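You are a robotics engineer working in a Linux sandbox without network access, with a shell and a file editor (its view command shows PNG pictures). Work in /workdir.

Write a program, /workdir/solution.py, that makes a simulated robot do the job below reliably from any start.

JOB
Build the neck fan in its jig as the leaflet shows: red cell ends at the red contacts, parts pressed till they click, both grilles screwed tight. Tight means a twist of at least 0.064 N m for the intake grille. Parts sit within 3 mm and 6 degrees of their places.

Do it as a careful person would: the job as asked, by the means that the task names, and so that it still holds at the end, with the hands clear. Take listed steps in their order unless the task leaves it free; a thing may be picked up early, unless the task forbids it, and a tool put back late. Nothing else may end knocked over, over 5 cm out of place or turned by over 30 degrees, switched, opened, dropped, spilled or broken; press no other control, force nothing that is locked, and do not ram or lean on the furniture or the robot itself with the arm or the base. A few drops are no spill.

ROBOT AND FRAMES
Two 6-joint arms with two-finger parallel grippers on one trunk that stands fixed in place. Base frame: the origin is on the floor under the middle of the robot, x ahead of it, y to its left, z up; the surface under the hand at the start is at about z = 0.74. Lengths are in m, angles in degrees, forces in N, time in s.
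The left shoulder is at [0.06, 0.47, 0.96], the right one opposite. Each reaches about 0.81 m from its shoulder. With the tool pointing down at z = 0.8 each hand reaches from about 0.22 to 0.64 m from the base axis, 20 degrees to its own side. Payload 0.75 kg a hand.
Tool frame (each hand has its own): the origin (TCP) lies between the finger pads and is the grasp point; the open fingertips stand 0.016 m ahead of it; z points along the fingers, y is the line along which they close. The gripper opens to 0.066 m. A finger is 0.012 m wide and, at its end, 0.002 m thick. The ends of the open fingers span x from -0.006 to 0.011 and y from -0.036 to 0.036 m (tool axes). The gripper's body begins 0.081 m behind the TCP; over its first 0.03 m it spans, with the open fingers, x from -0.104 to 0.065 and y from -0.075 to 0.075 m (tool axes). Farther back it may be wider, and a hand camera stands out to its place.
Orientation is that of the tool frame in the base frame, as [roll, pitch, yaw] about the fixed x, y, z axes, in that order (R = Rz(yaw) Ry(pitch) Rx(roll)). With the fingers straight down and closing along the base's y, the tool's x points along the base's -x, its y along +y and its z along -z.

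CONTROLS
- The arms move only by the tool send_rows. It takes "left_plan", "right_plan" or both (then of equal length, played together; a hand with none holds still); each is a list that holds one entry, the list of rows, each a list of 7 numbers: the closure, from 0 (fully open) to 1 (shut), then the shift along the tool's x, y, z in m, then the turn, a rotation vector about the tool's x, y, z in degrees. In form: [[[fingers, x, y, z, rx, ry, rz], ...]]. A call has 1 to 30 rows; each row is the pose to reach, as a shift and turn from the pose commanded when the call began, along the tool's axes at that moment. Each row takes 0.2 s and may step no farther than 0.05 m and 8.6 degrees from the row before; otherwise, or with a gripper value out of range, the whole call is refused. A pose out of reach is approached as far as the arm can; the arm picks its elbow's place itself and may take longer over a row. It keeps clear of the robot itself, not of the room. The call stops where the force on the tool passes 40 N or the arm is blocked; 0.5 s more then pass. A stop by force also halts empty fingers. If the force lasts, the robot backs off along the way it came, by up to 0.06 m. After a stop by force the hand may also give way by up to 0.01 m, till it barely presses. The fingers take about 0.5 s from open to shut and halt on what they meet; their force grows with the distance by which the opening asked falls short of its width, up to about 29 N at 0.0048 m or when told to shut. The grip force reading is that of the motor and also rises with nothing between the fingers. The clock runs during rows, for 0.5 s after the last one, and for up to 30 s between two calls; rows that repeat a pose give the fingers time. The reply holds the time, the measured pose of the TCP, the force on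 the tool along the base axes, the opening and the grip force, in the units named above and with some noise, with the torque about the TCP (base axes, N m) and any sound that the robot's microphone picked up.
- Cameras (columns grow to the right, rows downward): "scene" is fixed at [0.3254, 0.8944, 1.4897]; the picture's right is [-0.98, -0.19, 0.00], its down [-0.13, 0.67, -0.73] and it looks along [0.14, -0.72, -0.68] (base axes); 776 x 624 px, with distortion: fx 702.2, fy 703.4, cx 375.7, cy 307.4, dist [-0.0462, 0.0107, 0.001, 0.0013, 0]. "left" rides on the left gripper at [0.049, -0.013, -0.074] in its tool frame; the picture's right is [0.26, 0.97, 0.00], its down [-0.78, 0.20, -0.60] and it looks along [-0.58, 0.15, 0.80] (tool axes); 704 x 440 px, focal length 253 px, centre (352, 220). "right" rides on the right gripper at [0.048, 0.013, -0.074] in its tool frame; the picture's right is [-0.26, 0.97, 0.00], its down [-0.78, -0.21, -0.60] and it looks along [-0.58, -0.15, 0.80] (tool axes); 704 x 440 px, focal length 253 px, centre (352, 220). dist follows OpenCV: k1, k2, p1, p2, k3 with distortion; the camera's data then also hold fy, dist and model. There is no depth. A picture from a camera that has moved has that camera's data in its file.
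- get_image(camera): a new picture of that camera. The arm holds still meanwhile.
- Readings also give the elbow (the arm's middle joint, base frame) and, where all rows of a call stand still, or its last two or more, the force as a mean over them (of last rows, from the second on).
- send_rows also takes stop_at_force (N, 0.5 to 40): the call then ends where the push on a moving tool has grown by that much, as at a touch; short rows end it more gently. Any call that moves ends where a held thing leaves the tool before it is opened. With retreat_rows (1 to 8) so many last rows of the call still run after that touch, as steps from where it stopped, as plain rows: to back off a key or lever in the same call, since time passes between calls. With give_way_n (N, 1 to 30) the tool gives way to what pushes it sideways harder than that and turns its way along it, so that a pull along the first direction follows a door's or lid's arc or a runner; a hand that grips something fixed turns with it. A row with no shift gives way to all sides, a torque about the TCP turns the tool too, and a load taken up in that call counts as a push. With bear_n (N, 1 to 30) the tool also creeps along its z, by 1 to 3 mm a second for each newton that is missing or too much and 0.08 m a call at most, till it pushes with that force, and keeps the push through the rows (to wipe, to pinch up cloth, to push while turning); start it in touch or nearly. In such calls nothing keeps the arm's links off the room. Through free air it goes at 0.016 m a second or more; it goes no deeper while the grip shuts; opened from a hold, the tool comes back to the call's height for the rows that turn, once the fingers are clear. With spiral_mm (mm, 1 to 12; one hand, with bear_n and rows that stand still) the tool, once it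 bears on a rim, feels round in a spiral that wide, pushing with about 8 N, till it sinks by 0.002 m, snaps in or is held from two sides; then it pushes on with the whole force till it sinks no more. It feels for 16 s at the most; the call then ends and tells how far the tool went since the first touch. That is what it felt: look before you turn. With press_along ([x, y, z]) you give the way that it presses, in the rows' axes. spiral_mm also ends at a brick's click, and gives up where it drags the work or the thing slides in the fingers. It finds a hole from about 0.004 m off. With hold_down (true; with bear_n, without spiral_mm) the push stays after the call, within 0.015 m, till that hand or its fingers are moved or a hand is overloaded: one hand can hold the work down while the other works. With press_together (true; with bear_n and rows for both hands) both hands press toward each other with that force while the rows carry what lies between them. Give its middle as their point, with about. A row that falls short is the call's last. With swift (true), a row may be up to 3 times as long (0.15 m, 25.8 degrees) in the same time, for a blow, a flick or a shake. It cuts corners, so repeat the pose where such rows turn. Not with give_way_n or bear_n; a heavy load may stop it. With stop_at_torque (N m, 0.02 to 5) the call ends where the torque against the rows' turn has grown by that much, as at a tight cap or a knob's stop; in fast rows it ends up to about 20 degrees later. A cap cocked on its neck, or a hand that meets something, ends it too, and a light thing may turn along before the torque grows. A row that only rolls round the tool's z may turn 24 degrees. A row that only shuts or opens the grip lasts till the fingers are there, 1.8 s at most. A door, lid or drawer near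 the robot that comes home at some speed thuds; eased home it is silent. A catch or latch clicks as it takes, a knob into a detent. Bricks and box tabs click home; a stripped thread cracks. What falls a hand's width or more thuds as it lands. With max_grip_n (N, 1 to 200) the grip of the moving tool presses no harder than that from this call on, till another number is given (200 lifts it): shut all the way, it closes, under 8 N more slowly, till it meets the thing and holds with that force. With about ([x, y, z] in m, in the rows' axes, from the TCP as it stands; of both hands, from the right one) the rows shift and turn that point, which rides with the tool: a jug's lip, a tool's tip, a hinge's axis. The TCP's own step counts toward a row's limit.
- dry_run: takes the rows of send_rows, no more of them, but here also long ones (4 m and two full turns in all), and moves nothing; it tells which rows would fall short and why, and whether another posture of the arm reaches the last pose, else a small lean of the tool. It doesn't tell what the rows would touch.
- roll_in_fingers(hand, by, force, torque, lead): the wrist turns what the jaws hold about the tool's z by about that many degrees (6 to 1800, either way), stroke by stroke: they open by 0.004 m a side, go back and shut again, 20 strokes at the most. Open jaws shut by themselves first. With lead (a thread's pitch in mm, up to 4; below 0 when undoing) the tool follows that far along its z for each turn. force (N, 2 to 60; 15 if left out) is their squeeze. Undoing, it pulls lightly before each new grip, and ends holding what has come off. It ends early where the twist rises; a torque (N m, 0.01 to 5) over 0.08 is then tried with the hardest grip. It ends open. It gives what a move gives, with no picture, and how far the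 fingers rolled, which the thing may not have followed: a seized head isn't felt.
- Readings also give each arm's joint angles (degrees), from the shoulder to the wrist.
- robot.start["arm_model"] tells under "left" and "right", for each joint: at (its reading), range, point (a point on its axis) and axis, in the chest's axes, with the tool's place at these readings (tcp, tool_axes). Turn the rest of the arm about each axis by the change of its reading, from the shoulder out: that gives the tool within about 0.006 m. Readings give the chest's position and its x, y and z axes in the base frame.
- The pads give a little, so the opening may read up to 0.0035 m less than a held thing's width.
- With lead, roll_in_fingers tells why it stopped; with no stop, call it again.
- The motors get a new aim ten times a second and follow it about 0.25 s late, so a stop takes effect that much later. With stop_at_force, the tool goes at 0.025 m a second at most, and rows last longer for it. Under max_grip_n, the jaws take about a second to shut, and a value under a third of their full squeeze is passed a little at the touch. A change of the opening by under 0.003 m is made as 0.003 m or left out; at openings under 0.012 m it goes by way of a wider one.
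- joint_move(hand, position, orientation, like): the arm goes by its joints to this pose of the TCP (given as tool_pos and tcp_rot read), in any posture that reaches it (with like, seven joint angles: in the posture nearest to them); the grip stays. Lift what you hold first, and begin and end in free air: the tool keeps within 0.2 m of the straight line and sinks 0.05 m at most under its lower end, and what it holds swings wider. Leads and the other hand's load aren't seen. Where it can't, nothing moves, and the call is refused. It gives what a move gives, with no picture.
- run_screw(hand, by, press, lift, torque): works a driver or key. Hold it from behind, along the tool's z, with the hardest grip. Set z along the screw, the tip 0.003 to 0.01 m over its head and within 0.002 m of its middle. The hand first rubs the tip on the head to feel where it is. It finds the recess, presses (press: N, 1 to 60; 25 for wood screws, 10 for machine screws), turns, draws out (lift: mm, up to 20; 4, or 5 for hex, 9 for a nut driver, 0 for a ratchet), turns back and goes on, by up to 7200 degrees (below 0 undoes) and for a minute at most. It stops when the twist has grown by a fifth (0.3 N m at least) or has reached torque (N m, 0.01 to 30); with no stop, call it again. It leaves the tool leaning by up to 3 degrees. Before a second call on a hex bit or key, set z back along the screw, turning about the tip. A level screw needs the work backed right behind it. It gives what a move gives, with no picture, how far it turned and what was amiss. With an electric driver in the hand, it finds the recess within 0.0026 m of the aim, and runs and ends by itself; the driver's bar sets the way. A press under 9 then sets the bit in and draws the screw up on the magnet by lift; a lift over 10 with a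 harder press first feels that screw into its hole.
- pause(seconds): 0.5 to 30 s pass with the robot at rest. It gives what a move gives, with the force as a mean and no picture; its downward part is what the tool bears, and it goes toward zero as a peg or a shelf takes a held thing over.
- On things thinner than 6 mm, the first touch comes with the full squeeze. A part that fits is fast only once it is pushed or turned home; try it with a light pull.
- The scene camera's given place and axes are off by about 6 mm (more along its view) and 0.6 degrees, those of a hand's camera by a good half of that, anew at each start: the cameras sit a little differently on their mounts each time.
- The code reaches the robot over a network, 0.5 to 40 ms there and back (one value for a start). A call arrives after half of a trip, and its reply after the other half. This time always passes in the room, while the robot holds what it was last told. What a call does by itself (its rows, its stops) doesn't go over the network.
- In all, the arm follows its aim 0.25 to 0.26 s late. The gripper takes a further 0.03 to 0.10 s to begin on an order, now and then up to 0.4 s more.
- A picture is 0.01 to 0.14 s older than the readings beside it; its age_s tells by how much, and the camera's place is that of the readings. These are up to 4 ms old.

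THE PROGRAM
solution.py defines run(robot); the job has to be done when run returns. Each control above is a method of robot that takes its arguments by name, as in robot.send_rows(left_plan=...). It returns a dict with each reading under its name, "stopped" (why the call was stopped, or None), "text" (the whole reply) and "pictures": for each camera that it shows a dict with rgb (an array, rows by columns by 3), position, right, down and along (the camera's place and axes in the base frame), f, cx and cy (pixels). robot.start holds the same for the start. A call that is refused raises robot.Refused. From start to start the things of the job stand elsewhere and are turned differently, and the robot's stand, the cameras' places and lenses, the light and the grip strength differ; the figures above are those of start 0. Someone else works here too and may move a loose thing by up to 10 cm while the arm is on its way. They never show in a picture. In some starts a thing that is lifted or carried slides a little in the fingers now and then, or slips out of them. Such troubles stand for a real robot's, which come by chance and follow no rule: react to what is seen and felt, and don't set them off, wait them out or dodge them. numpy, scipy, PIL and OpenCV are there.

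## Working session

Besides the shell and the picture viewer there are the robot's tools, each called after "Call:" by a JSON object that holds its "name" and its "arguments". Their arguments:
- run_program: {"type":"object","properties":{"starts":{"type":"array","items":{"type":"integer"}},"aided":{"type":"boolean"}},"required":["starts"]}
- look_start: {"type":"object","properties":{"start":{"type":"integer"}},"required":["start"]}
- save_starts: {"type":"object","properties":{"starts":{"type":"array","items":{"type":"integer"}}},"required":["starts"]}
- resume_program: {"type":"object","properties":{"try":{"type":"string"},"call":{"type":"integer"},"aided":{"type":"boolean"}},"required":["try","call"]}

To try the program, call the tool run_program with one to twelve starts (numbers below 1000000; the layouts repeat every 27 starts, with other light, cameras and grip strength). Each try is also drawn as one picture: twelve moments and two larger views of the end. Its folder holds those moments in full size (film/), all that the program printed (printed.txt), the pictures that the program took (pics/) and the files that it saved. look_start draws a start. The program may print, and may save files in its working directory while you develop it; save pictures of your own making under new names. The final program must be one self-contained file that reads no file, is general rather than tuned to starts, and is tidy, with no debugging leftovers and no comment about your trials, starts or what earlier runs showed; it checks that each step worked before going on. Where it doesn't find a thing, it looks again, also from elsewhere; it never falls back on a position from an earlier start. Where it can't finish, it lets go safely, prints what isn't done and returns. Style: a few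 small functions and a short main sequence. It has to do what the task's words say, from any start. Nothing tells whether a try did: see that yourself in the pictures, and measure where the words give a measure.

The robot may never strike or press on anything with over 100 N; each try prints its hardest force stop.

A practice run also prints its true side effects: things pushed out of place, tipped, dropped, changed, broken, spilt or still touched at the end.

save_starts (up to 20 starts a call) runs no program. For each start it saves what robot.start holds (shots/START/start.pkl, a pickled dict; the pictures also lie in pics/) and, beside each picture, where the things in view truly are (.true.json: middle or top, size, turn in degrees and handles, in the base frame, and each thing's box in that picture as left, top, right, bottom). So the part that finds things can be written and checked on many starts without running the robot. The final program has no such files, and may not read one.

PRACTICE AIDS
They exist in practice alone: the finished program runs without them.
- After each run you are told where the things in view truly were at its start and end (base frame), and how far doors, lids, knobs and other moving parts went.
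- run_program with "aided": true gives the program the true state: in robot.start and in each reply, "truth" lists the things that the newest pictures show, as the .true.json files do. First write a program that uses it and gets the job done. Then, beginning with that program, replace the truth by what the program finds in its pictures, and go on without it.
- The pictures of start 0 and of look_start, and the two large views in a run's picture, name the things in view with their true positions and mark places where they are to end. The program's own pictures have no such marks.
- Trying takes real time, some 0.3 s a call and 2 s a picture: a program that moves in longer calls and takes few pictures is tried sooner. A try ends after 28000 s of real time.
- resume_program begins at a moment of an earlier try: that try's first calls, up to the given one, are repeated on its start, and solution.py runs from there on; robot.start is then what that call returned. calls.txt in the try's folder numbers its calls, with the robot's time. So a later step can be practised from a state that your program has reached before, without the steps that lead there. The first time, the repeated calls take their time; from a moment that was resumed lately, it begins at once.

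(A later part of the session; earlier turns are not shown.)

Call:
{"name": "run_program", "arguments": {"starts": [0,1,2,3,4,5,6,7,8,11,12,13], "aided": true}}

```text
start 0: the program ran to its end; ended at 330 s after 210 calls; force stops 0; side effects: none; picture: runs/046_start0/film.png
truly, at the start (base frame, m): blower motor middle [0.441, -0.098, 0.745], turned -173.0 degrees; white impeller middle [0.315, 0.046, 0.749], turned -104.0 degrees; purple cell middle [0.327, 0.411, 0.754], turned -107.0 degrees; charge board middle [0.444, -0.025, 0.748], turned -7.0 degrees; socket cover middle [0.564, 0.391, 0.749], turned -77.0 degrees; intake grille middle [0.558, -0.009, 0.745], turned -96.0 degrees; blower motor middle [0.385, -0.108, 0.745], turned -4.0 degrees; white impeller middle [0.281, -0.102, 0.749], turned -135.0 degrees; purple cell middle [0.314, 0.369, 0.754], turned -107.0 degrees; switch board middle [0.361, 0.133, 0.749], turned 45.0 degrees; button cover middle [0.583, 0.501, 0.749], turned 90.0 degrees; intake grille middle [0.575, -0.114, 0.745], turned -137.0 degrees; orange button middle [0.351, -0.057, 0.745], turned 125.0 degrees; neck pad middle [0.665, -0.091, 0.747], turned 89.0 degrees; neck fan shell middle [0.503, 0.17, 0.765], turned -90.0 degrees; cell cradle middle [0.321, 0.391, 0.744], turned -107.0 degrees
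truly, at the end (base frame, m): blower motor middle [0.441, -0.098, 0.745], turned -173.0 degrees; white impeller middle [0.315, 0.046, 0.749], turned -104.0 degrees; purple cell middle [0.327, 0.411, 0.754], turned -107.0 degrees; charge board middle [0.444, -0.025, 0.748], turned -7.0 degrees; socket cover middle [0.564, 0.391, 0.749], turned -77.0 degrees; intake grille middle [0.558, -0.009, 0.745], turned -96.0 degrees; blower motor middle [0.385, -0.108, 0.745], turned -4.0 degrees; white impeller middle [0.281, -0.102, 0.749], turned -135.0 degrees; purple cell middle [0.314, 0.369, 0.754], turned -107.0 degrees; button cover middle [0.583, 0.501, 0.749], turned 90.0 degrees; intake grille middle [0.575, -0.114, 0.745], turned -137.0 degrees; orange button middle [0.351, -0.057, 0.745], turned 125.0 degrees; neck pad middle [0.588, 0.17, 0.769], turned -90.0 degrees; cell cradle middle [0.321, 0.391, 0.744], turned -107.0 degrees; neck fan shell middle [0.503, 0.17, 0.765], turned -90.0 degrees
TRY wide
RESULT wide True
wall 1282 cpu 181

start 1: the program ran to its end; ended at 213 s after 154 calls; force stops 0; side effects: none; picture: runs/046_start1/film.png
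truly, at the start (base frame, m): blower motor middle [0.322, 0.085, 0.745], turned 175.0 degrees; white impeller middle [0.417, -0.359, 0.749], turned -112.0 degrees; purple cell middle [0.329, 0.203, 0.754], turned -108.0 degrees; charge board middle [0.329, -0.01, 0.748], turned 19.0 degrees; socket cover middle [0.585, 0.24, 0.749], turned -87.0 degrees; intake grille middle [0.476, -0.173, 0.745], turned 127.0 degrees; blower motor middle [0.365, -0.134, 0.745], turned 153.0 degrees; white impeller middle [0.343, -0.323, 0.749], turned 1.0 degrees; purple cell middle [0.315, 0.161, 0.754], turned -108.0 degrees; switch board middle [0.434, 0.158, 0.746], turned 83.0 degrees; button cover middle [0.476, 0.399, 0.749], turned -33.0 degrees; intake grille middle [0.458, -0.28, 0.745], turned -88.0 degrees; orange button middle [0.267, -0.139, 0.745], turned 65.0 degrees; neck pad middle [0.582, -0.286, 0.747], turned -81.0 degrees; cell cradle middle [0.322, 0.183, 0.744], turned -108.0 degrees; neck fan shell middle [0.503, 0.02, 0.765], turned -90.0 degrees
truly, at the end (base frame, m): blower motor middle [0.322, 0.085, 0.745], turned 175.0 degrees; white impeller middle [0.417, -0.359, 0.749], turned -112.0 degrees; purple cell middle [0.329, 0.203, 0.754], turned -108.0 degrees; charge board middle [0.329, -0.01, 0.748], turned 19.0 degrees; socket cover middle [0.585, 0.24, 0.749], turned -87.0 degrees; intake grille middle [0.476, -0.173, 0.745], turned 127.0 degrees; blower motor middle [0.365, -0.134, 0.745], turned 153.0 degrees; white impeller middle [0.343, -0.323, 0.749], turned 1.0 degrees; purple cell middle [0.315, 0.161, 0.754], turned -108.0 degrees; button cover middle [0.476, 0.399, 0.749], turned -33.0 degrees; intake grille middle [0.458,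 -0.28, 0.745], turned -88.0 degrees; neck pad middle [0.589, 0.021, 0.769], turned -90.0 degrees; cell cradle middle [0.322, 0.183, 0.744], turned -108.0 degrees
TRY wide
RESULT wide True
wall 1119 cpu 139

start 2: the program ran to its end; ended at 257 s after 186 calls; force stops 0; side effects: none; picture: runs/046_start2/film.png
truly, at the start (base frame, m): blower motor middle [0.502, -0.107, 0.745], turned 146.0 degrees; white impeller middle [0.324, -0.132, 0.749], turned 173.0 degrees; purple cell middle [0.31, 0.344, 0.754], turned -92.0 degrees; charge board middle [0.361, 0.248, 0.748], turned -135.0 degrees; socket cover middle [0.505, 0.26, 0.749], turned -90.0 degrees; intake grille middle [0.488, -0.166, 0.745], turned -92.0 degrees; blower motor middle [0.302, -0.211, 0.745], turned -140.0 degrees; white impeller middle [0.411, -0.204, 0.749], turned 155.0 degrees; purple cell middle [0.308, 0.3, 0.754], turned -92.0 degrees; switch board middle [0.252, -0.275, 0.746], turned -100.0 degrees; button cover middle [0.454, 0.423, 0.749], turned -118.0 degrees; intake grille middle [0.337, -0.318, 0.745], turned -15.0 degrees; orange button middle [0.281, -0.018, 0.745], turned 13.0 degrees; neck pad middle [0.577, -0.243, 0.747], turned -102.0 degrees; neck fan shell middle [0.454, 0.07, 0.765], turned -90.0 degrees; cell cradle middle [0.309, 0.323, 0.744], turned -92.0 degrees
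truly, at the end (base frame, m): blower motor middle [0.502, -0.107, 0.745], turned 146.0 degrees; white impeller middle [0.324, -0.132, 0.749], turned 173.0 degrees; purple cell middle [0.31, 0.344, 0.754], turned -92.0 degrees; charge board middle [0.361, 0.248, 0.748], turned -135.0 degrees; socket cover middle [0.505, 0.26, 0.749], turned -90.0 degrees; intake grille middle [0.488, -0.166, 0.745], turned -92.0 degrees; blower motor middle [0.302, -0.211, 0.745], turned -140.0 degrees; white impeller middle [0.411, -0.204, 0.749], turned 155.0 degrees; purple cell middle [0.308, 0.3, 0.754], turned -92.0 degrees; switch board middle [0.252, -0.275, 0.746], turned -100.0 degrees; button cover middle [0.454, 0.423, 0.749], turned -118.0 degrees; intake grille middle [0.337, -0.318, 0.745], turned -15.0 degrees; neck pad middle [0.538, 0.07, 0.769], turned -90.0 degrees; cell cradle middle [0.309, 0.323, 0.744], turned -92.0 degrees; neck fan shell middle [0.453, 0.07, 0.765], turned -90.0 degrees
TRY wide
RESULT wide True
wall 1194 cpu 175

start 3: the program ran to its end; ended at 322 s after 212 calls; force stops 0; side effects: none; picture: runs/046_start3/film.png
truly, at the start (base frame, m): blower motor middle [0.435, -0.263, 0.745], turned 158.0 degrees; white impeller middle [0.391, -0.175, 0.749], turned -76.0 degrees; purple cell middle [0.374, 0.242, 0.754], turned -89.0 degrees; charge board middle [0.33, -0.105, 0.748], turned -72.0 degrees; socket cover middle [0.571, 0.208, 0.749], turned -93.0 degrees; intake grille middle [0.52, -0.198, 0.745], turned -75.0 degrees; blower motor middle [0.347, -0.231, 0.745], turned -94.0 degrees; white impeller middle [0.458, -0.325, 0.749], turned 17.0 degrees; purple cell middle [0.375, 0.198, 0.754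], turned -89.0 degrees; switch board middle [0.372, 0.075, 0.746], turned 128.0 degrees; button cover middle [0.591, 0.342, 0.749], turned -107.0 degrees; intake grille middle [0.555, -0.338, 0.745], turned -82.0 degrees; orange button middle [0.359, 0.117, 0.745], turned -9.0 degrees; neck pad middle [0.655, -0.255, 0.747], turned -100.0 degrees; cell cradle middle [0.375, 0.221, 0.744], turned -89.0 degrees; neck fan shell middle [0.553, 0.02, 0.765], turned -90.0 degrees
truly, at the end (base frame, m): blower motor middle [0.435, -0.263, 0.745], turned 158.0 degrees; white impeller middle [0.391, -0.175, 0.749], turned -76.0 degrees; purple cell middle [0.374, 0.242, 0.754], turned -89.0 degrees; charge board middle [0.33, -0.105, 0.748], turned -72.0 degrees; socket cover middle [0.571, 0.208, 0.749], turned -93.0 degrees; intake grille middle [0.52, -0.198, 0.745], turned -75.0 degrees; blower motor middle [0.347, -0.231, 0.745], turned -94.0 degrees; white impeller middle [0.458, -0.325, 0.749], turned 17.0 degrees; purple cell middle [0.375, 0.198, 0.754], turned -89.0 degrees; switch board middle [0.372, 0.075, 0.746], turned 128.0 degrees; button cover middle [0.591, 0.342, 0.749], turned -107.0 degrees; intake grille middle [0.555, -0.338, 0.745], turned -82.0 degrees; orange button middle [0.359, 0.117, 0.745], turned -9.0 degrees; neck pad middle [0.639, 0.019, 0.769], turned -90.0 degrees; cell cradle middle [0.375, 0.221, 0.744], turned -89.0 degrees
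pad: it is not where it was
TRY middle
RESULT middle True
wall 1304 cpu 224

start 4: the program ran to its end; ended at 269 s after 195 calls; force stops 0; side effects: none; picture: runs/046_start4/film.png
truly, at the start (base frame, m): blower motor middle [0.297, -0.358, 0.745], turned 75.0 degrees; white impeller middle [0.353, -0.212, 0.749], turned -95.0 degrees; purple cell middle [0.318, 0.221, 0.754], turned -69.0 degrees; charge board middle [0.581, -0.158, 0.748], turned -122.0 degrees; socket cover middle [0.552, 0.238, 0.749], turned -123.0 degrees; intake grille middle [0.471, -0.131, 0.745], turned 163.0 degrees; blower motor middle [0.323, -0.016, 0.745], turned -90.0 degrees; white impeller middle [0.452, -0.208, 0.749], turned -148.0 degrees; purple cell middle [0.334, 0.18, 0.754], turned -69.0 degrees; switch board middle [0.27, -0.097, 0.746], turned -160.0 degrees; button cover middle [0.607, 0.375, 0.749], turned 92.0 degrees; intake grille middle [0.473, -0.319, 0.745], turned -124.0 degrees; orange button middle [0.298, 0.108, 0.745], turned -117.0 degrees; neck pad middle [0.671, -0.256, 0.747], turned 112.0 degrees; neck fan shell middle [0.503, 0.02, 0.765], turned -90.0 degrees; cell cradle middle [0.326, 0.202, 0.744], turned -69.0 degrees
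truly, at the end (base frame, m): blower motor middle [0.297, -0.358, 0.745], turned 75.0 degrees; white impeller middle [0.353, -0.212, 0.749], turned -95.0 degrees; purple cell middle [0.318, 0.221, 0.754], turned -69.0 degrees; socket cover middle [0.552, 0.238, 0.749], turned -123.0 degrees; intake grille middle [0.471, -0.131, 0.745], turned 163.0 degrees; blower motor middle [0.323, -0.016, 0.745], turned -90.0 degrees; white impeller middle [0.452, -0.208, 0.749], turned -148.0 degrees; purple cell middle [0.334, 0.18, 0.754], turned -69.0 degrees; switch board middle [0.27, -0.097, 0.746], turned -160.0 degrees; button cover middle [0.607, 0.375, 0.749], turned 92.0 degrees; orange button middle [0.298, 0.108, 0.745], turned -117.0 degrees; neck pad middle [0.588, 0.021, 0.769], turned -90.0 degrees; cell cradle middle [0.326, 0.202, 0.744], turned -69.0 degrees
TRY leftpeg
RESULT leftpeg True
wall 1345 cpu 191

start 5: the program ran to its end; ended at 230 s after 165 calls; force stops 0; side effects: none; picture: runs/046_start5/film.png
truly, at the start (base frame, m): blower motor middle [0.544, -0.154, 0.745], turned -128.0 degrees; white impeller middle [0.314, 0.132, 0.749], turned -90.0 degrees; purple cell middle [0.383, 0.449, 0.754], turned -102.0 degrees; charge board middle [0.374, 0.345, 0.748], turned -30.0 degrees; socket cover middle [0.537, 0.35, 0.749], turned -90.0 degrees; intake grille middle [0.573, -0.005, 0.745], turned -119.0 degrees; blower motor middle [0.343, 0.077, 0.745], turned 8.0 degrees; white impeller middle [0.328, -0.024, 0.749], turned 166.0 degrees; purple cell middle [0.374, 0.406, 0.754], turned -102.0 degrees; switch board middle [0.347, 0.541, 0.746], turned 169.0 degrees; button cover middle [0.532, 0.578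, 0.749], turned 21.0 degrees; intake grille middle [0.402, -0.033, 0.745], turned -73.0 degrees; orange button middle [0.263, -0.031, 0.745], turned 91.0 degrees; neck pad middle [0.645, -0.139, 0.747], turned -81.0 degrees; cell cradle middle [0.379, 0.429, 0.744], turned -102.0 degrees; neck fan shell middle [0.504, 0.17, 0.765], turned -90.0 degrees
truly, at the end (base frame, m): blower motor middle [0.544, -0.154, 0.745], turned -128.0 degrees; white impeller middle [0.314, 0.132, 0.749], turned -90.0 degrees; purple cell middle [0.383, 0.449, 0.754], turned -102.0 degrees; charge board middle [0.374, 0.345, 0.748], turned -30.0 degrees; socket cover middle [0.537, 0.35, 0.749], turned -90.0 degrees; intake grille middle [0.573, -0.005, 0.745], turned -119.0 degrees; blower motor middle [0.343, 0.077, 0.745], turned 8.0 degrees; white impeller middle [0.328, -0.024, 0.749], turned 166.0 degrees; purple cell middle [0.374, 0.406, 0.754], turned -102.0 degrees; switch board middle [0.347, 0.541, 0.746], turned 169.0 degrees; button cover middle [0.532, 0.578, 0.749], turned 21.0 degrees; intake grille middle [0.402, -0.033, 0.745], turned -73.0 degrees; orange button middle [0.263, -0.031, 0.745], turned 91.0 degrees; neck pad middle [0.588, 0.17, 0.769], turned -90.0 degrees; cell cradle middle [0.379, 0.429, 0.744], turned -102.0 degrees; neck fan shell middle [0.503, 0.17, 0.765], turned -90.0 degrees
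wall 1201 cpu 174

start 6: the program ran to its end; ended at 316 s after 207 calls; force stops 0; side effects: none; picture: runs/046_start6/film.png
truly, at the start (base frame, m): blower motor middle [0.652, -0.114, 0.745], turned 89.0 degrees; white impeller middle [0.319, 0.13, 0.749], turned -60.0 degrees; purple cell middle [0.307, 0.339, 0.754], turned -68.0 degrees; charge board middle [0.321, -0.117, 0.748], turned -92.0 degrees; socket cover middle [0.497, 0.31, 0.749], turned -82.0 degrees; intake grille middle [0.54, -0.07, 0.745], turned 5.0 degrees; blower motor middle [0.286, 0.065, 0.745], turned -135.0 degrees; white impeller middle [0.385, -0.235, 0.749], turned -112.0 degrees; purple cell middle [0.323, 0.298, 0.754], turned -68.0 degrees; switch board middle [0.342, -0.007, 0.746], turned -148.0 degrees; button cover middle [0.522, 0.48, 0.749], turned 12.0 degrees; intake grille middle [0.485, -0.15, 0.745], turned -97.0 degrees; orange button middle [0.312, -0.153, 0.745], turned -94.0 degrees; neck pad middle [0.641, -0.204, 0.747], turned 19.0 degrees; cell cradle middle [0.314, 0.319, 0.744], turned -68.0 degrees; neck fan shell middle [0.504, 0.12, 0.765], turned -90.0 degrees
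truly, at the end (base frame, m): blower motor middle [0.652, -0.114, 0.745], turned 89.0 degrees; white impeller middle [0.319, 0.13, 0.749], turned -60.0 degrees; purple cell middle [0.307, 0.339, 0.754], turned -68.0 degrees; charge board middle [0.321, -0.117, 0.748], turned -92.0 degrees; socket cover middle [0.497, 0.31, 0.749], turned -82.0 degrees; intake grille middle [0.54, -0.07, 0.745], turned 5.0 degrees; blower motor middle [0.286, 0.065, 0.745], turned -135.0 degrees; white impeller middle [0.385, -0.235, 0.749], turned -112.0 degrees; purple cell middle [0.323, 0.298, 0.754], turned -68.0 degrees; switch board middle [0.342, -0.007, 0.746], turned -148.0 degrees; button cover middle [0.522, 0.48, 0.749], turned 12.0 degrees; intake grille middle [0.485, -0.15, 0.745], turned -97.0 degrees; orange button middle [0.312, -0.153, 0.745], turned -94.0 degrees; neck pad middle [0.588, 0.12, 0.769], turned -90.0 degrees; cell cradle middle [0.314, 0.319, 0.744], turned -68.0 degrees; neck fan shell middle [0.503, 0.12, 0.765], turned -90.0 degrees
TRY wide
RESULT wide True
wall 1280 cpu 181

start 7: the program ran to its end; ended at 261 s after 185 calls; force stops 0; side effects: none; picture: runs/046_start7/film.png
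truly, at the start (base frame, m): blower motor middle [0.357, -0.122, 0.745], turned -72.0 degrees; white impeller middle [0.489, -0.197, 0.749], turned -146.0 degrees; purple cell middle [0.259, 0.338, 0.754], turned -80.0 degrees; charge board middle [0.27, 0.174, 0.748], turned -86.0 degrees; socket cover middle [0.514, 0.402, 0.749], turned -67.0 degrees; intake grille middle [0.469, -0.013, 0.745], turned -34.0 degrees; blower motor middle [0.262, 0.06, 0.745], turned 33.0 degrees; white impeller middle [0.343, -0.174, 0.749], turned 0.0 degrees; purple cell middle [0.266, 0.294, 0.754], turned -80.0 degrees; switch board middle [0.249, 0.218, 0.746], turned 84.0 degrees; button cover middle [0.399, 0.577, 0.749], turned -101.0 degrees; intake grille middle [0.278, -0.056, 0.745], turned -114.0 degrees; orange button middle [0.365, -0.038, 0.745], turned -56.0 degrees; neck pad middle [0.494, -0.108, 0.747], turned 1.0 degrees; cell cradle middle [0.262, 0.317, 0.744], turned -80.0 degrees; neck fan shell middle [0.453, 0.17, 0.765], turned -90.0 degrees
truly, at the end (base frame, m): blower motor middle [0.357, -0.122, 0.745], turned -72.0 degrees; white impeller middle [0.489, -0.197, 0.749], turned -146.0 degrees; purple cell middle [0.259, 0.338, 0.754], turned -80.0 degrees; charge board middle [0.27, 0.174, 0.748], turned -86.0 degrees; socket cover middle [0.514, 0.402, 0.749], turned -67.0 degrees; intake grille middle [0.469, -0.013, 0.745], turned -34.0 degrees; white impeller middle [0.343, -0.174, 0.749], turned 0.0 degrees; purple cell middle [0.266, 0.294, 0.754], turned -80.0 degrees; switch board middle [0.249, 0.218, 0.746], turned 84.0 degrees; button cover middle [0.399, 0.577, 0.749], turned -101.0 degrees; intake grille middle [0.278, -0.056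, 0.745], turned -114.0 degrees; neck pad middle [0.539, 0.169, 0.769], turned -91.0 degrees; cell cradle middle [0.262, 0.317, 0.744], turned -80.0 degrees; neck fan shell middle [0.454, 0.17, 0.765], turned -91.0 degrees
TRY wide
RESULT wide True
wall 1267 cpu 177

start 8: the program ran to its end; ended at 458 s after 325 calls; force stops 1, the hardest at 41 N; side effects: none; picture: runs/046_start8/film.png
truly, at the start (base frame, m): blower motor middle [0.227, -0.139, 0.745], turned 140.0 degrees; white impeller middle [0.331, -0.133, 0.749], turned 38.0 degrees; purple cell middle [0.221, 0.35, 0.754], turned -87.0 degrees; socket cover middle [0.478, 0.298, 0.749], turned -96.0 degrees; intake grille middle [0.385, -0.059, 0.745], turned -79.0 degrees; blower motor middle [0.574, -0.148, 0.745], turned 134.0 degrees; white impeller middle [0.218, 0.118, 0.749], turned -92.0 degrees; purple cell middle [0.223, 0.306, 0.754], turned -87.0 degrees; switch board middle [0.258, 0.438, 0.746], turned 35.0 degrees; button cover middle [0.494, 0.389, 0.749], turned -88.0 degrees; intake grille middle [0.446, -0.241, 0.745], turned 81.0 degrees; orange button middle [0.228, -0.205, 0.745], turned -178.0 degrees; neck pad middle [0.483, -0.115, 0.747], turned -90.0 degrees; neck fan shell middle [0.403, 0.12, 0.765], turned -90.0 degrees; cell cradle middle [0.222, 0.33, 0.744], turned -87.0 degrees; leaflet middle [0.715, 0.107, 0.873], turned -83.0 degrees
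truly, at the end (base frame, m): white impeller middle [0.331, -0.133, 0.749], turned 38.0 degrees; purple cell middle [0.221, 0.35, 0.754], turned -87.0 degrees; socket cover middle [0.478, 0.298, 0.749], turned -96.0 degrees; intake grille middle [0.385, -0.059, 0.745], turned -79.0 degrees; white impeller middle [0.218, 0.118, 0.749], turned -92.0 degrees; purple cell middle [0.223, 0.306, 0.754], turned -87.0 degrees; switch board middle [0.258, 0.438, 0.746], turned 35.0 degrees; button cover middle [0.494, 0.389, 0.749], turned -88.0 degrees; intake grille middle [0.446, -0.241, 0.745], turned 81.0 degrees; orange button middle [0.228, -0.205, 0.745], turned -178.0 degrees; neck pad middle [0.488, 0.121, 0.769], turned -90.0 degrees; cell cradle middle [0.222, 0.33, 0.744], turned -87.0 degrees; neck fan shell middle [0.403, 0.12, 0.765], turned -90.0 degrees
TRY wide
RESULT wide False
TRY middle
RESULT middle False
TRY leftpeg
RESULT leftpeg False
TRY rightpeg
RESULT rightpeg False
TRY spiral
RESULT spiral True
wall 1519 cpu 192

start 11: the program ran to its end; ended at 356 s after 233 calls; force stops 1, the hardest at 40 N; side effects: none; picture: runs/046_start11/film.png
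truly, at the start (base frame, m): blower motor middle [0.451, -0.348, 0.745], turned 171.0 degrees; white impeller middle [0.528, -0.122, 0.749], turned -9.0 degrees; purple cell middle [0.419, 0.236, 0.754], turned -107.0 degrees; charge board middle [0.411, -0.147, 0.748], turned 67.0 degrees; socket cover middle [0.635, 0.26, 0.749], turned -95.0 degrees; intake grille middle [0.629, -0.131, 0.745], turned -177.0 degrees; blower motor middle [0.472, -0.29, 0.745], turned 114.0 degrees; white impeller middle [0.435, -0.091, 0.749], turned 12.0 degrees; purple cell middle [0.406, 0.194, 0.754], turned -107.0 degrees; switch board middle [0.558, -0.192, 0.746], turned -79.0 degrees; button cover middle [0.562, 0.421, 0.749], turned -49.0 degrees; intake grille middle [0.646, -0.244, 0.745], turned -1.0 degrees; orange button middle [0.462, -0.232, 0.745], turned -42.0 degrees; neck pad middle [0.747, -0.239, 0.747], turned 93.0 degrees; cell cradle middle [0.413, 0.216, 0.744], turned -107.0 degrees; neck fan shell middle [0.603, 0.07, 0.765], turned -90.0 degrees
truly, at the end (base frame, m): blower motor middle [0.451, -0.348, 0.745], turned 171.0 degrees; white impeller middle [0.528, -0.122, 0.749], turned -9.0 degrees; purple cell middle [0.419, 0.236, 0.754], turned -107.0 degrees; charge board middle [0.411, -0.147, 0.748], turned 67.0 degrees; socket cover middle [0.635, 0.26, 0.749], turned -95.0 degrees; blower motor middle [0.472, -0.29, 0.745], turned 114.0 degrees; white impeller middle [0.435, -0.091, 0.749], turned 12.0 degrees; purple cell middle [0.406, 0.194, 0.754], turned -107.0 degrees; button cover middle [0.562, 0.421, 0.749], turned -49.0 degrees; intake grille middle [0.646, -0.244, 0.745], turned -1.0 degrees; orange button middle [0.462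, -0.232, 0.745], turned -42.0 degrees; neck pad middle [0.688, 0.071, 0.769], turned -90.0 degrees; cell cradle middle [0.413, 0.216, 0.744], turned -107.0 degrees
TRY wide
RESULT wide False
TRY middle
RESULT middle False
TRY leftpeg
RESULT leftpeg True
wall 1303 cpu 192

start 12: the program ran to its end; ended at 268 s after 194 calls; force stops 0; side effects: none; picture: runs/046_start12/film.png
truly, at the start (base frame, m): blower motor middle [0.285, -0.092, 0.745], turned -180.0 degrees; white impeller middle [0.34, -0.178, 0.749], turned -87.0 degrees; purple cell middle [0.345, 0.237, 0.754], turned -88.0 degrees; charge board middle [0.299, 0.121, 0.748], turned 150.0 degrees; socket cover middle [0.532, 0.251, 0.749], turned -98.0 degrees; intake grille middle [0.525, -0.213, 0.745], turned 179.0 degrees; blower motor middle [0.41, -0.257, 0.745], turned 130.0 degrees; white impeller middle [0.37, -0.358, 0.749], turned 105.0 degrees; purple cell middle [0.347, 0.193, 0.754], turned -88.0 degrees; switch board middle [0.451, -0.166, 0.746], turned 43.0 degrees; button cover middle [0.467, 0.342, 0.749], turned -90.0 degrees; intake grille middle [0.576, -0.374, 0.745], turned -81.0 degrees; orange button middle [0.305, -0.256, 0.745], turned 27.0 degrees; neck pad middle [0.633, -0.212, 0.747], turned 78.0 degrees; neck fan shell middle [0.503, 0.02, 0.765], turned -90.0 degrees; cell cradle middle [0.346, 0.217, 0.744], turned -88.0 degrees
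truly, at the end (base frame, m): blower motor middle [0.285, -0.092, 0.745], turned -180.0 degrees; white impeller middle [0.34, -0.178, 0.749], turned -87.0 degrees; purple cell middle [0.345, 0.237, 0.754], turned -88.0 degrees; charge board middle [0.299, 0.121, 0.748], turned 150.0 degrees; socket cover middle [0.532, 0.251, 0.749], turned -98.0 degrees; intake grille middle [0.525, -0.213, 0.745], turned 179.0 degrees; blower motor middle [0.41, -0.257, 0.745], turned 130.0 degrees; white impeller middle [0.37, -0.358, 0.749], turned 105.0 degrees; purple cell middle [0.347, 0.193, 0.754], turned -88.0 degrees; switch board middle [0.451, -0.166, 0.746], turned 43.0 degrees; button cover middle [0.467, 0.342, 0.749], turned -90.0 degrees; intake grille middle [0.576, -0.374, 0.745], turned -81.0 degrees; orange button middle [0.305, -0.256, 0.745], turned 27.0 degrees; neck pad middle [0.588, 0.021, 0.769], turned -90.0 degrees; cell cradle middle [0.346, 0.217, 0.744], turned -88.0 degrees
TRY leftpeg
RESULT leftpeg True
wall 1247 cpu 176

start 13: the program ran to its end; ended at 343 s after 220 calls; force stops 0; side effects: none; picture: runs/046_start13/film.png
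truly, at the start (base frame, m): blower motor middle [0.246, 0.238, 0.745], turned 23.0 degrees; white impeller middle [0.319, -0.229, 0.749], turned -20.0 degrees; purple cell middle [0.255, 0.341, 0.754], turned -83.0 degrees; charge board middle [0.35, 0.326, 0.748], turned 22.0 degrees; socket cover middle [0.546, 0.311, 0.749], turned -91.0 degrees; intake grille middle [0.431, -0.065, 0.745], turned -84.0 degrees; blower motor middle [0.293, -0.124, 0.745], turned -101.0 degrees; white impeller middle [0.491, -0.291, 0.749], turned 101.0 degrees; purple cell middle [0.261, 0.298, 0.754], turned -83.0 degrees; switch board middle [0.256, 0.059, 0.746], turned 155.0 degrees; button cover middle [0.407, 0.478, 0.749], turned -108.0 degrees; intake grille middle [0.358, -0.109, 0.745], turned -178.0 degrees; orange button middle [0.479, -0.211, 0.745], turned 138.0 degrees; neck pad middle [0.581, -0.149, 0.747], turned 72.0 degrees; neck fan shell middle [0.454, 0.12, 0.765], turned -90.0 degrees; cell cradle middle [0.258, 0.321, 0.744], turned -83.0 degrees
truly, at the end (base frame, m): blower motor middle [0.246, 0.238, 0.745], turned 23.0 degrees; white impeller middle [0.319, -0.229, 0.749], turned -20.0 degrees; purple cell middle [0.255, 0.341, 0.754], turned -83.0 degrees; charge board middle [0.35, 0.326, 0.748], turned 22.0 degrees; socket cover middle [0.546, 0.311, 0.749], turned -91.0 degrees; intake grille middle [0.431, -0.065, 0.745], turned -84.0 degrees; blower motor middle [0.293, -0.124, 0.745], turned -101.0 degrees; white impeller middle [0.491, -0.291, 0.749], turned 101.0 degrees; purple cell middle [0.261, 0.298, 0.754], turned -83.0 degrees; switch board middle [0.256, 0.059, 0.746], turned 155.0 degrees; button cover middle [0.407,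 0.478, 0.749], turned -108.0 degrees; intake grille middle [0.358, -0.109, 0.745], turned -178.0 degrees; orange button middle [0.479, -0.211, 0.745], turned 138.0 degrees; neck pad middle [0.538, 0.119, 0.769], turned -90.0 degrees; cell cradle middle [0.258, 0.321, 0.744], turned -83.0 degrees; neck fan shell middle [0.453, 0.12, 0.765], turned -90.0 degrees
pad: it is not where it was
TRY leftpeg
RESULT leftpeg True
wall 1409 cpu 241
```

```bash
cd /workdir; for s in 0 1 2 3 4 5 6 7 8 11 12 13; do echo "## $s"; awk '/^== pad.*FINAL/{on=1} on' runs/046_start$s/log.txt | grep "^== pad\|press\|heard\|touch\|spiral\|lies\|pad:\|TRY\|  at \|unreach\|STOPPED" | cut -c1-250; done
```

```text
## 0
== pad left FINAL [185.6   0. ] from [-131.72  -33.47    0.  ] lean 16.0 16.0 width 24.2 t 102.8 cost 2.06 tilts [0. 0.]
  touch [ 1.11 -0.94  4.68] [1.4 0.5 5.7]
  spiral [-0.6   0.88  0.18] [ 4.1 -0.1  3.6]
  press 0.2/0.1/4/3 0.3/0.1/3/4 0.3/-0.1/0/5 0.3/-0.2/4/7 0.1/-0.5/7/11 0.2/-0.5/4/14 0.2/-0.8/3/14 0.1/-0.9/10/16 False
  lies 0.85 [-0.31 -0.05  0.81 -0.09  0.42 -0.05]
TRY wide
  at left 8.0 [ 1.41 -0.33 -0.3 ]
    [ 201 heard: snap ]
  press 0.3/-0.3/3/10 0.3/-0.6/6/13 0.2/-0.6/1/14 0.3/-0.9/3/16 0.2/-1.3/2/15 0.2/-1.4/5/18 0.2/-1.7/5/20 True
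## 1
== pad right FINAL [185.6   0. ] from [ 180.69 -303.04   -0.2 ] lean 32.08 32.0 width 24.2 t 48.1 cost 6.07 tilts [0.1 0. ]
  touch [1.01 0.5  0.36] [-4.  -4.5  6.2]
  press 0.3/-0.4/3/8 0.4/-0.6/7/10 0.4/-1.1/3/11 0.3/-1.4/7/12 0.2/-1.6/3/16 False
  lies 0.84 [ 0.07 -0.88  2.18 -0.2  -0.48 -0.69]
TRY wide
  at left 48.0 [ 1.5  -0.35 -1.12]
    [ 145 heard: snap ]
  press 0.8/-0.1/9/8 0.6/-0.2/0/10 0.8/-0.4/2/12 1.4/-0.9/1/15 0.9/-0.8/7/16 1.8/-1.3/9/18 True
## 2
== pad left FINAL [185.6   0. ] from [-83.58 -23.13   0.  ] lean 16.0 16.0 width 24.2 t 88.8 cost 2.63 tilts [0. 0.]
  touch [ 1.1  -0.87 -0.44] [-1.8  2.1  8.5]
  press 0.3/-0.4/2/10 0.4/-0.4/8/10 0.5/-0.5/6/15 0.6/-0.8/1/16 False
  lies 0.8 [ 0.72  0.11  0.03 -0.44 -0.46  0.54]
TRY wide
  at left 24.0 [ 0.77 -1.35 -0.44]
    [ 176 heard: snap ]
  press 1.0/0.0/5/6 1.0/-0.2/2/9 1.0/-0.2/2/10 1.0/-0.4/0/13 0.8/-0.6/2/14 0.4/-0.9/2/16 0.4/-1.0/6/19 0.4/-1.3/8/19 True
## 3
== pad left FINAL [185.6   0. ] from [-82.46 -71.39   0.  ] lean 32.0 32.0 width 24.2 t 86.2 cost 8.04 tilts [0. 0.]
  touch [ 1.13 -1.18  1.07] [-11.8   9.2   9.1]
  press 0.1/-0.2/6/10 0.5/-0.9/11/11 0.6/-0.9/4/13 0.7/-0.8/0/13 0.7/-0.8/6/16 False
  lies 0.77 [ 0.81 -0.82  2.45  0.23 -0.74 -1.19]
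TRY middle
  at left 52.0 [ 2.08  0.31 -1.52]
    [ 203 heard: snap ]
  press 1.0/0.1/3/8 2.5/-0.3/4/10 3.4/-0.1/2/12 4.2/-0.3/6/16 4.6/-1.4/7/17 True
## 4
== pad left FINAL [185.6   0. ] from [ -83.24 -179.23    0.  ] lean 24.0 24.0 width 24.2 t 87.4 cost 5.26 tilts [0. 0.]
  touch [ 2.1  -0.66  0.06] [ 4.6 -3.   9.5]
  press 0.0/0.1/1/7 0.2/0.1/1/9 0.3/0.0/9/13 0.4/-0.0/3/13 0.6/-0.0/2/16 False
  lies 0.75 [-0.2   0.35  1.12 -0.01 -0.05  0.34]
TRY leftpeg
  at left 32.0 [ 1.43 -1.15 -1.89]
    [ 185 heard: snap ]
  press 0.1/-0.3/9/9 0.1/-0.4/5/11 0.2/-0.5/8/13 0.2/-0.6/4/16 0.2/-0.6/7/16 0.2/-0.6/5/18 0.1/-0.6/4/20 0.3/-0.6/6/21 0.4/-0.7/8/26 0.9/-1.3/9/22 True
## 5
== pad left FINAL [185.6   0. ] from [ -35.74 -250.85    0.  ] lean 24.0 24.0 width 24.2 t 90.8 cost 2.82 tilts [0. 0.]
  touch [ 1.3  -1.5   1.01] [-2.2  1.2  6.9]
    [ 155 heard: snap ]
  press 0.1/-0.6/4/7 0.2/-1.0/4/9 0.1/-1.5/2/13 0.1/-1.6/1/15 0.4/-2.5/4/16 True
  lies 0.85 [ 0.05  0.09 -0.03 -0.13 -0.03  0.19]
## 6
== pad left FINAL [185.6   0. ] from [ -58.79 -190.86    0.  ] lean 16.0 16.0 width 24.2 t 90.2 cost 3.05 tilts [0. 0.]
  touch [ 0.93 -1.2   6.42] [-8.2  5.3  5.7]
  spiral [-0.15  0.32  0.5 ] [ 3.9 -2.9  0.4]
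  press 0.2/-0.1/5/3 0.4/-0.2/2/6 1.4/-0.2/8/6 1.3/-0.4/6/11 1.4/-0.3/2/10 1.3/-0.4/7/13 1.5/-0.5/5/15 1.5/-0.6/3/16 False
  lies 0.84 [-0.   -0.21  0.85 -0.13  0.3  -0.03]
TRY wide
  at left 24.0 [ 0.77 -1.18  0.08]
    [ 197 heard: snap ]
  press 0.8/-0.3/6/7 0.8/-0.4/0/9 0.6/-0.6/5/12 0.4/-1.0/0/13 0.5/-1.2/5/16 0.4/-1.3/4/17 0.5/-1.8/6/18 True
## 7
== pad left FINAL [185.6   0. ] from [ -83.87 -144.35    0.  ] lean 0.0 0.0 width 24.2 t 87.8 cost 1.28 tilts [0. 0.]
  touch [ 1.13 -0.96  1.37] [-1.1  1.7  5.7]
  press 0.2/-0.3/1/9 0.2/-0.3/4/12 0.2/-0.4/2/13 0.1/-0.4/1/15 False
  lies 0.91 [-0.79 -0.28 -0.96 -0.56 -0.32  0.52]
TRY wide
  at left 0.0 [ 0.98 -0.59 -0.95]
    [ 176 heard: snap ]
  press 0.1/-0.2/8/9 0.3/-0.6/1/13 0.3/-0.7/2/14 0.4/-1.1/7/15 0.1/-1.2/2/20 0.2/-1.7/2/23 True
## 8
== pad left FINAL [185.6   0. ] from [ -48.44 -193.1     0.  ] lean 0.0 0.0 width 24.2 t 88.5 cost 1.89 tilts [0. 0.]
  touch [ 1.53 -0.84  6.2 ] [ 3.8 -4.7  9.9]
  spiral [-0.25  1.41  0.22] [-1.4  0.1  1.8]
  press 0.0/0.1/1/0 0.2/0.1/5/1 0.3/-0.0/8/4 0.3/-0.0/6/7 0.4/-0.1/5/12 0.5/-0.1/3/12 0.5/-0.1/4/15 0.4/-0.0/6/18 False
  lies 0.9 [-2.3   0.47  2.46 -3.56  0.07 -1.89]
TRY wide
  at left 0.0 [ 1.67 -1.34  4.74]
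  press 0.1/-0.1/1/12 0.2/-0.1/1/11 0.3/-0.1/1/14 0.4/-0.1/4/16 0.4/0.0/8/18 0.5/0.0/7/20 0.7/-0.1/0/26 0.7/-0.1/2/28 0.9/-0.1/3/30 0.9/-0.1/1/31 0.9/-0.1/6/34 False
TRY middle
  at left 0.0 [ 0.81 -0.27  4.15]
  press 0.2/-0.0/2/7 0.1/-0.1/3/10 0.2/-0.1/5/12 0.2/-0.1/3/15 0.3/-0.1/2/18 0.3/-0.1/4/21 0.5/-0.1/1/23 0.5/-0.1/1/25 0.5/-0.1/5/28 0.5/-0.1/1/30 0.6/-0.1/2/32 0.7/-0.1/6/34 False
TRY leftpeg
  at left 0.0 [ 1.46 -0.56  0.13]
  press 0.5/-0.1/8/9 0.7/-0.7/9/11 0.9/-0.9/5/12 1.0/-0.9/4/17 1.0/-0.9/3/18 1.0/-0.9/4/19 1.0/-0.9/6/23 1.1/-0.9/5/26 1.1/-0.9/9/27 1.2/-0.9/7/31 1.3/-0.9/3/34 False
TRY rightpeg
  at left 8.0 [ 0.89 -1.22  3.72]
    [ 280 STOPPED stopped in row 2 (left hand): the force on the tool passed its limit at 41 N (the readings are from after the stop); the commanded pose is now the measured one ]
  press 1.7/0.0/2/8 1.6/-0.1/4/12 2.0/-0.5/7/15 2.1/-0.6/1/17 1.9/-0.6/2/20 1.9/-0.6/5/21 1.7/-0.7/2/25 1.3/-0.7/1/27 1.1/-0.6/4/26 1.0/-0.6/2/31 0.9/-0.6/6/32 4.0/-2.4/3/-2 4.5/-4.1/3/-2 4.8/-4.5/6/-1 4.5/-5.4/2/0 5.1/-5.8/7/5 4.6/-6.4/4/8 4.8/-6.1/
TRY spiral
  at left 0.0 [ 1.79 -0.66 -0.8 ]
  spiral [ 2.58 -1.33 -0.72] [ 7.2 -4.6  8.1]
    [ 316 heard: snap ]
  press 0.8/-0.1/0/9 1.3/0.3/2/10 1.3/0.2/7/14 1.3/0.2/2/15 1.4/0.2/7/18 1.4/-0.9/9/18 True
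RESULT spiral True
## 11
== pad left FINAL [185.6   0. ] from [-94.69 431.13   0.  ] lean 40.0 40.0 width 24.2 t 235.3 cost 9.56 tilts [0. 0.]
  touch [ 0.68 -0.44  1.48] [-6.   3.9  7.2]
  press 0.4/-0.3/1/9 0.3/-0.2/6/10 0.5/-0.9/4/11 0.5/-1.0/1/14 0.4/-1.0/3/15 False
  lies 0.87 [ 0.28  0.47  1.89 -0.   -0.22  0.26]
TRY wide
  unreachable
TRY middle
  unreachable
TRY leftpeg
  at left 44.0 [ 1.09 -1.09 -1.39]
    [ 225 heard: snap ]
    [ 225 STOPPED stopped in row 2 (left hand): the force on the tool passed its limit at 40 N (the readings are from after the stop); the commanded pose is now the measured one ]
  press 0.0/-0.1/4/8 0.6/-1.0/3/10 0.7/-1.1/1/11 0.7/-1.3/1/14 1.0/-1.3/3/16 1.5/-1.2/2/18 1.6/-1.3/15/19 1.9/-1.3/15/21 2.1/-1.4/15/23 2.4/-1.5/13/27 2.8/-1.6/20/27 3.7/-0.7/4/-0 True
## 12
== pad left FINAL [185.6   0. ] from [ -96.01 -108.36    0.  ] lean 24.0 24.0 width 24.2 t 87.2 cost 4.98 tilts [0. 0.]
  touch [ 0.93 -1.21  0.71] [-8.   6.5  6.6]
  press 0.2/-0.6/1/11 0.1/-0.8/3/10 0.2/-1.1/7/12 0.3/-1.4/2/13 0.5/-1.4/9/14 1.0/-1.3/2/16 False
  lies 0.81 [-0.22  0.88  2.53  0.06 -0.48  0.12]
TRY leftpeg
  at left 32.0 [ 2.06 -0.98 -1.19]
    [ 184 heard: snap ]
  press 0.5/-0.5/6/7 0.6/-0.8/4/10 0.7/-0.9/4/13 0.6/-0.9/4/15 0.7/-1.0/6/16 0.5/-1.0/2/18 0.4/-1.2/11/20 0.6/-1.2/4/22 0.7/-1.3/14/25 0.8/-1.3/4/27 0.9/-1.4/20/29 1.2/-1.6/14/29 True
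## 13
== pad left FINAL [185.6   0. ] from [ -82.76 -166.54    0.  ] lean 8.0 8.0 width 24.2 t 89.8 cost 1.52 tilts [0. 0.]
  touch [ 0.48 -1.22  6.25] [-3.6  2.2  5.8]
  spiral [ 0.22 -1.03  1.4 ] [-3.3  3.2  0. ]
  press 0.8/0.3/8/-1 1.0/-0.0/5/1 1.0/-0.2/3/5 0.8/-0.4/0/10 0.8/-0.4/2/9 0.9/-0.5/4/10 0.8/-0.6/3/14 0.8/-0.7/6/17 False
  lies 0.92 [-0.45  0.39  0.96 -0.15  0.07  0.32]
TRY leftpeg
  at left 0.0 [ 0.79 -0.29 -1.48]
    [ 211 heard: snap ]
  press 0.2/-0.3/4/10 0.4/-0.9/3/12 0.5/-1.0/1/15 0.4/-1.0/4/14 0.5/-1.1/8/18 0.6/-1.2/3/20 0.5/-1.2/9/22 0.5/-1.3/10/25 0.6/-1.4/9/27 0.2/-1.8/8/28 True
```

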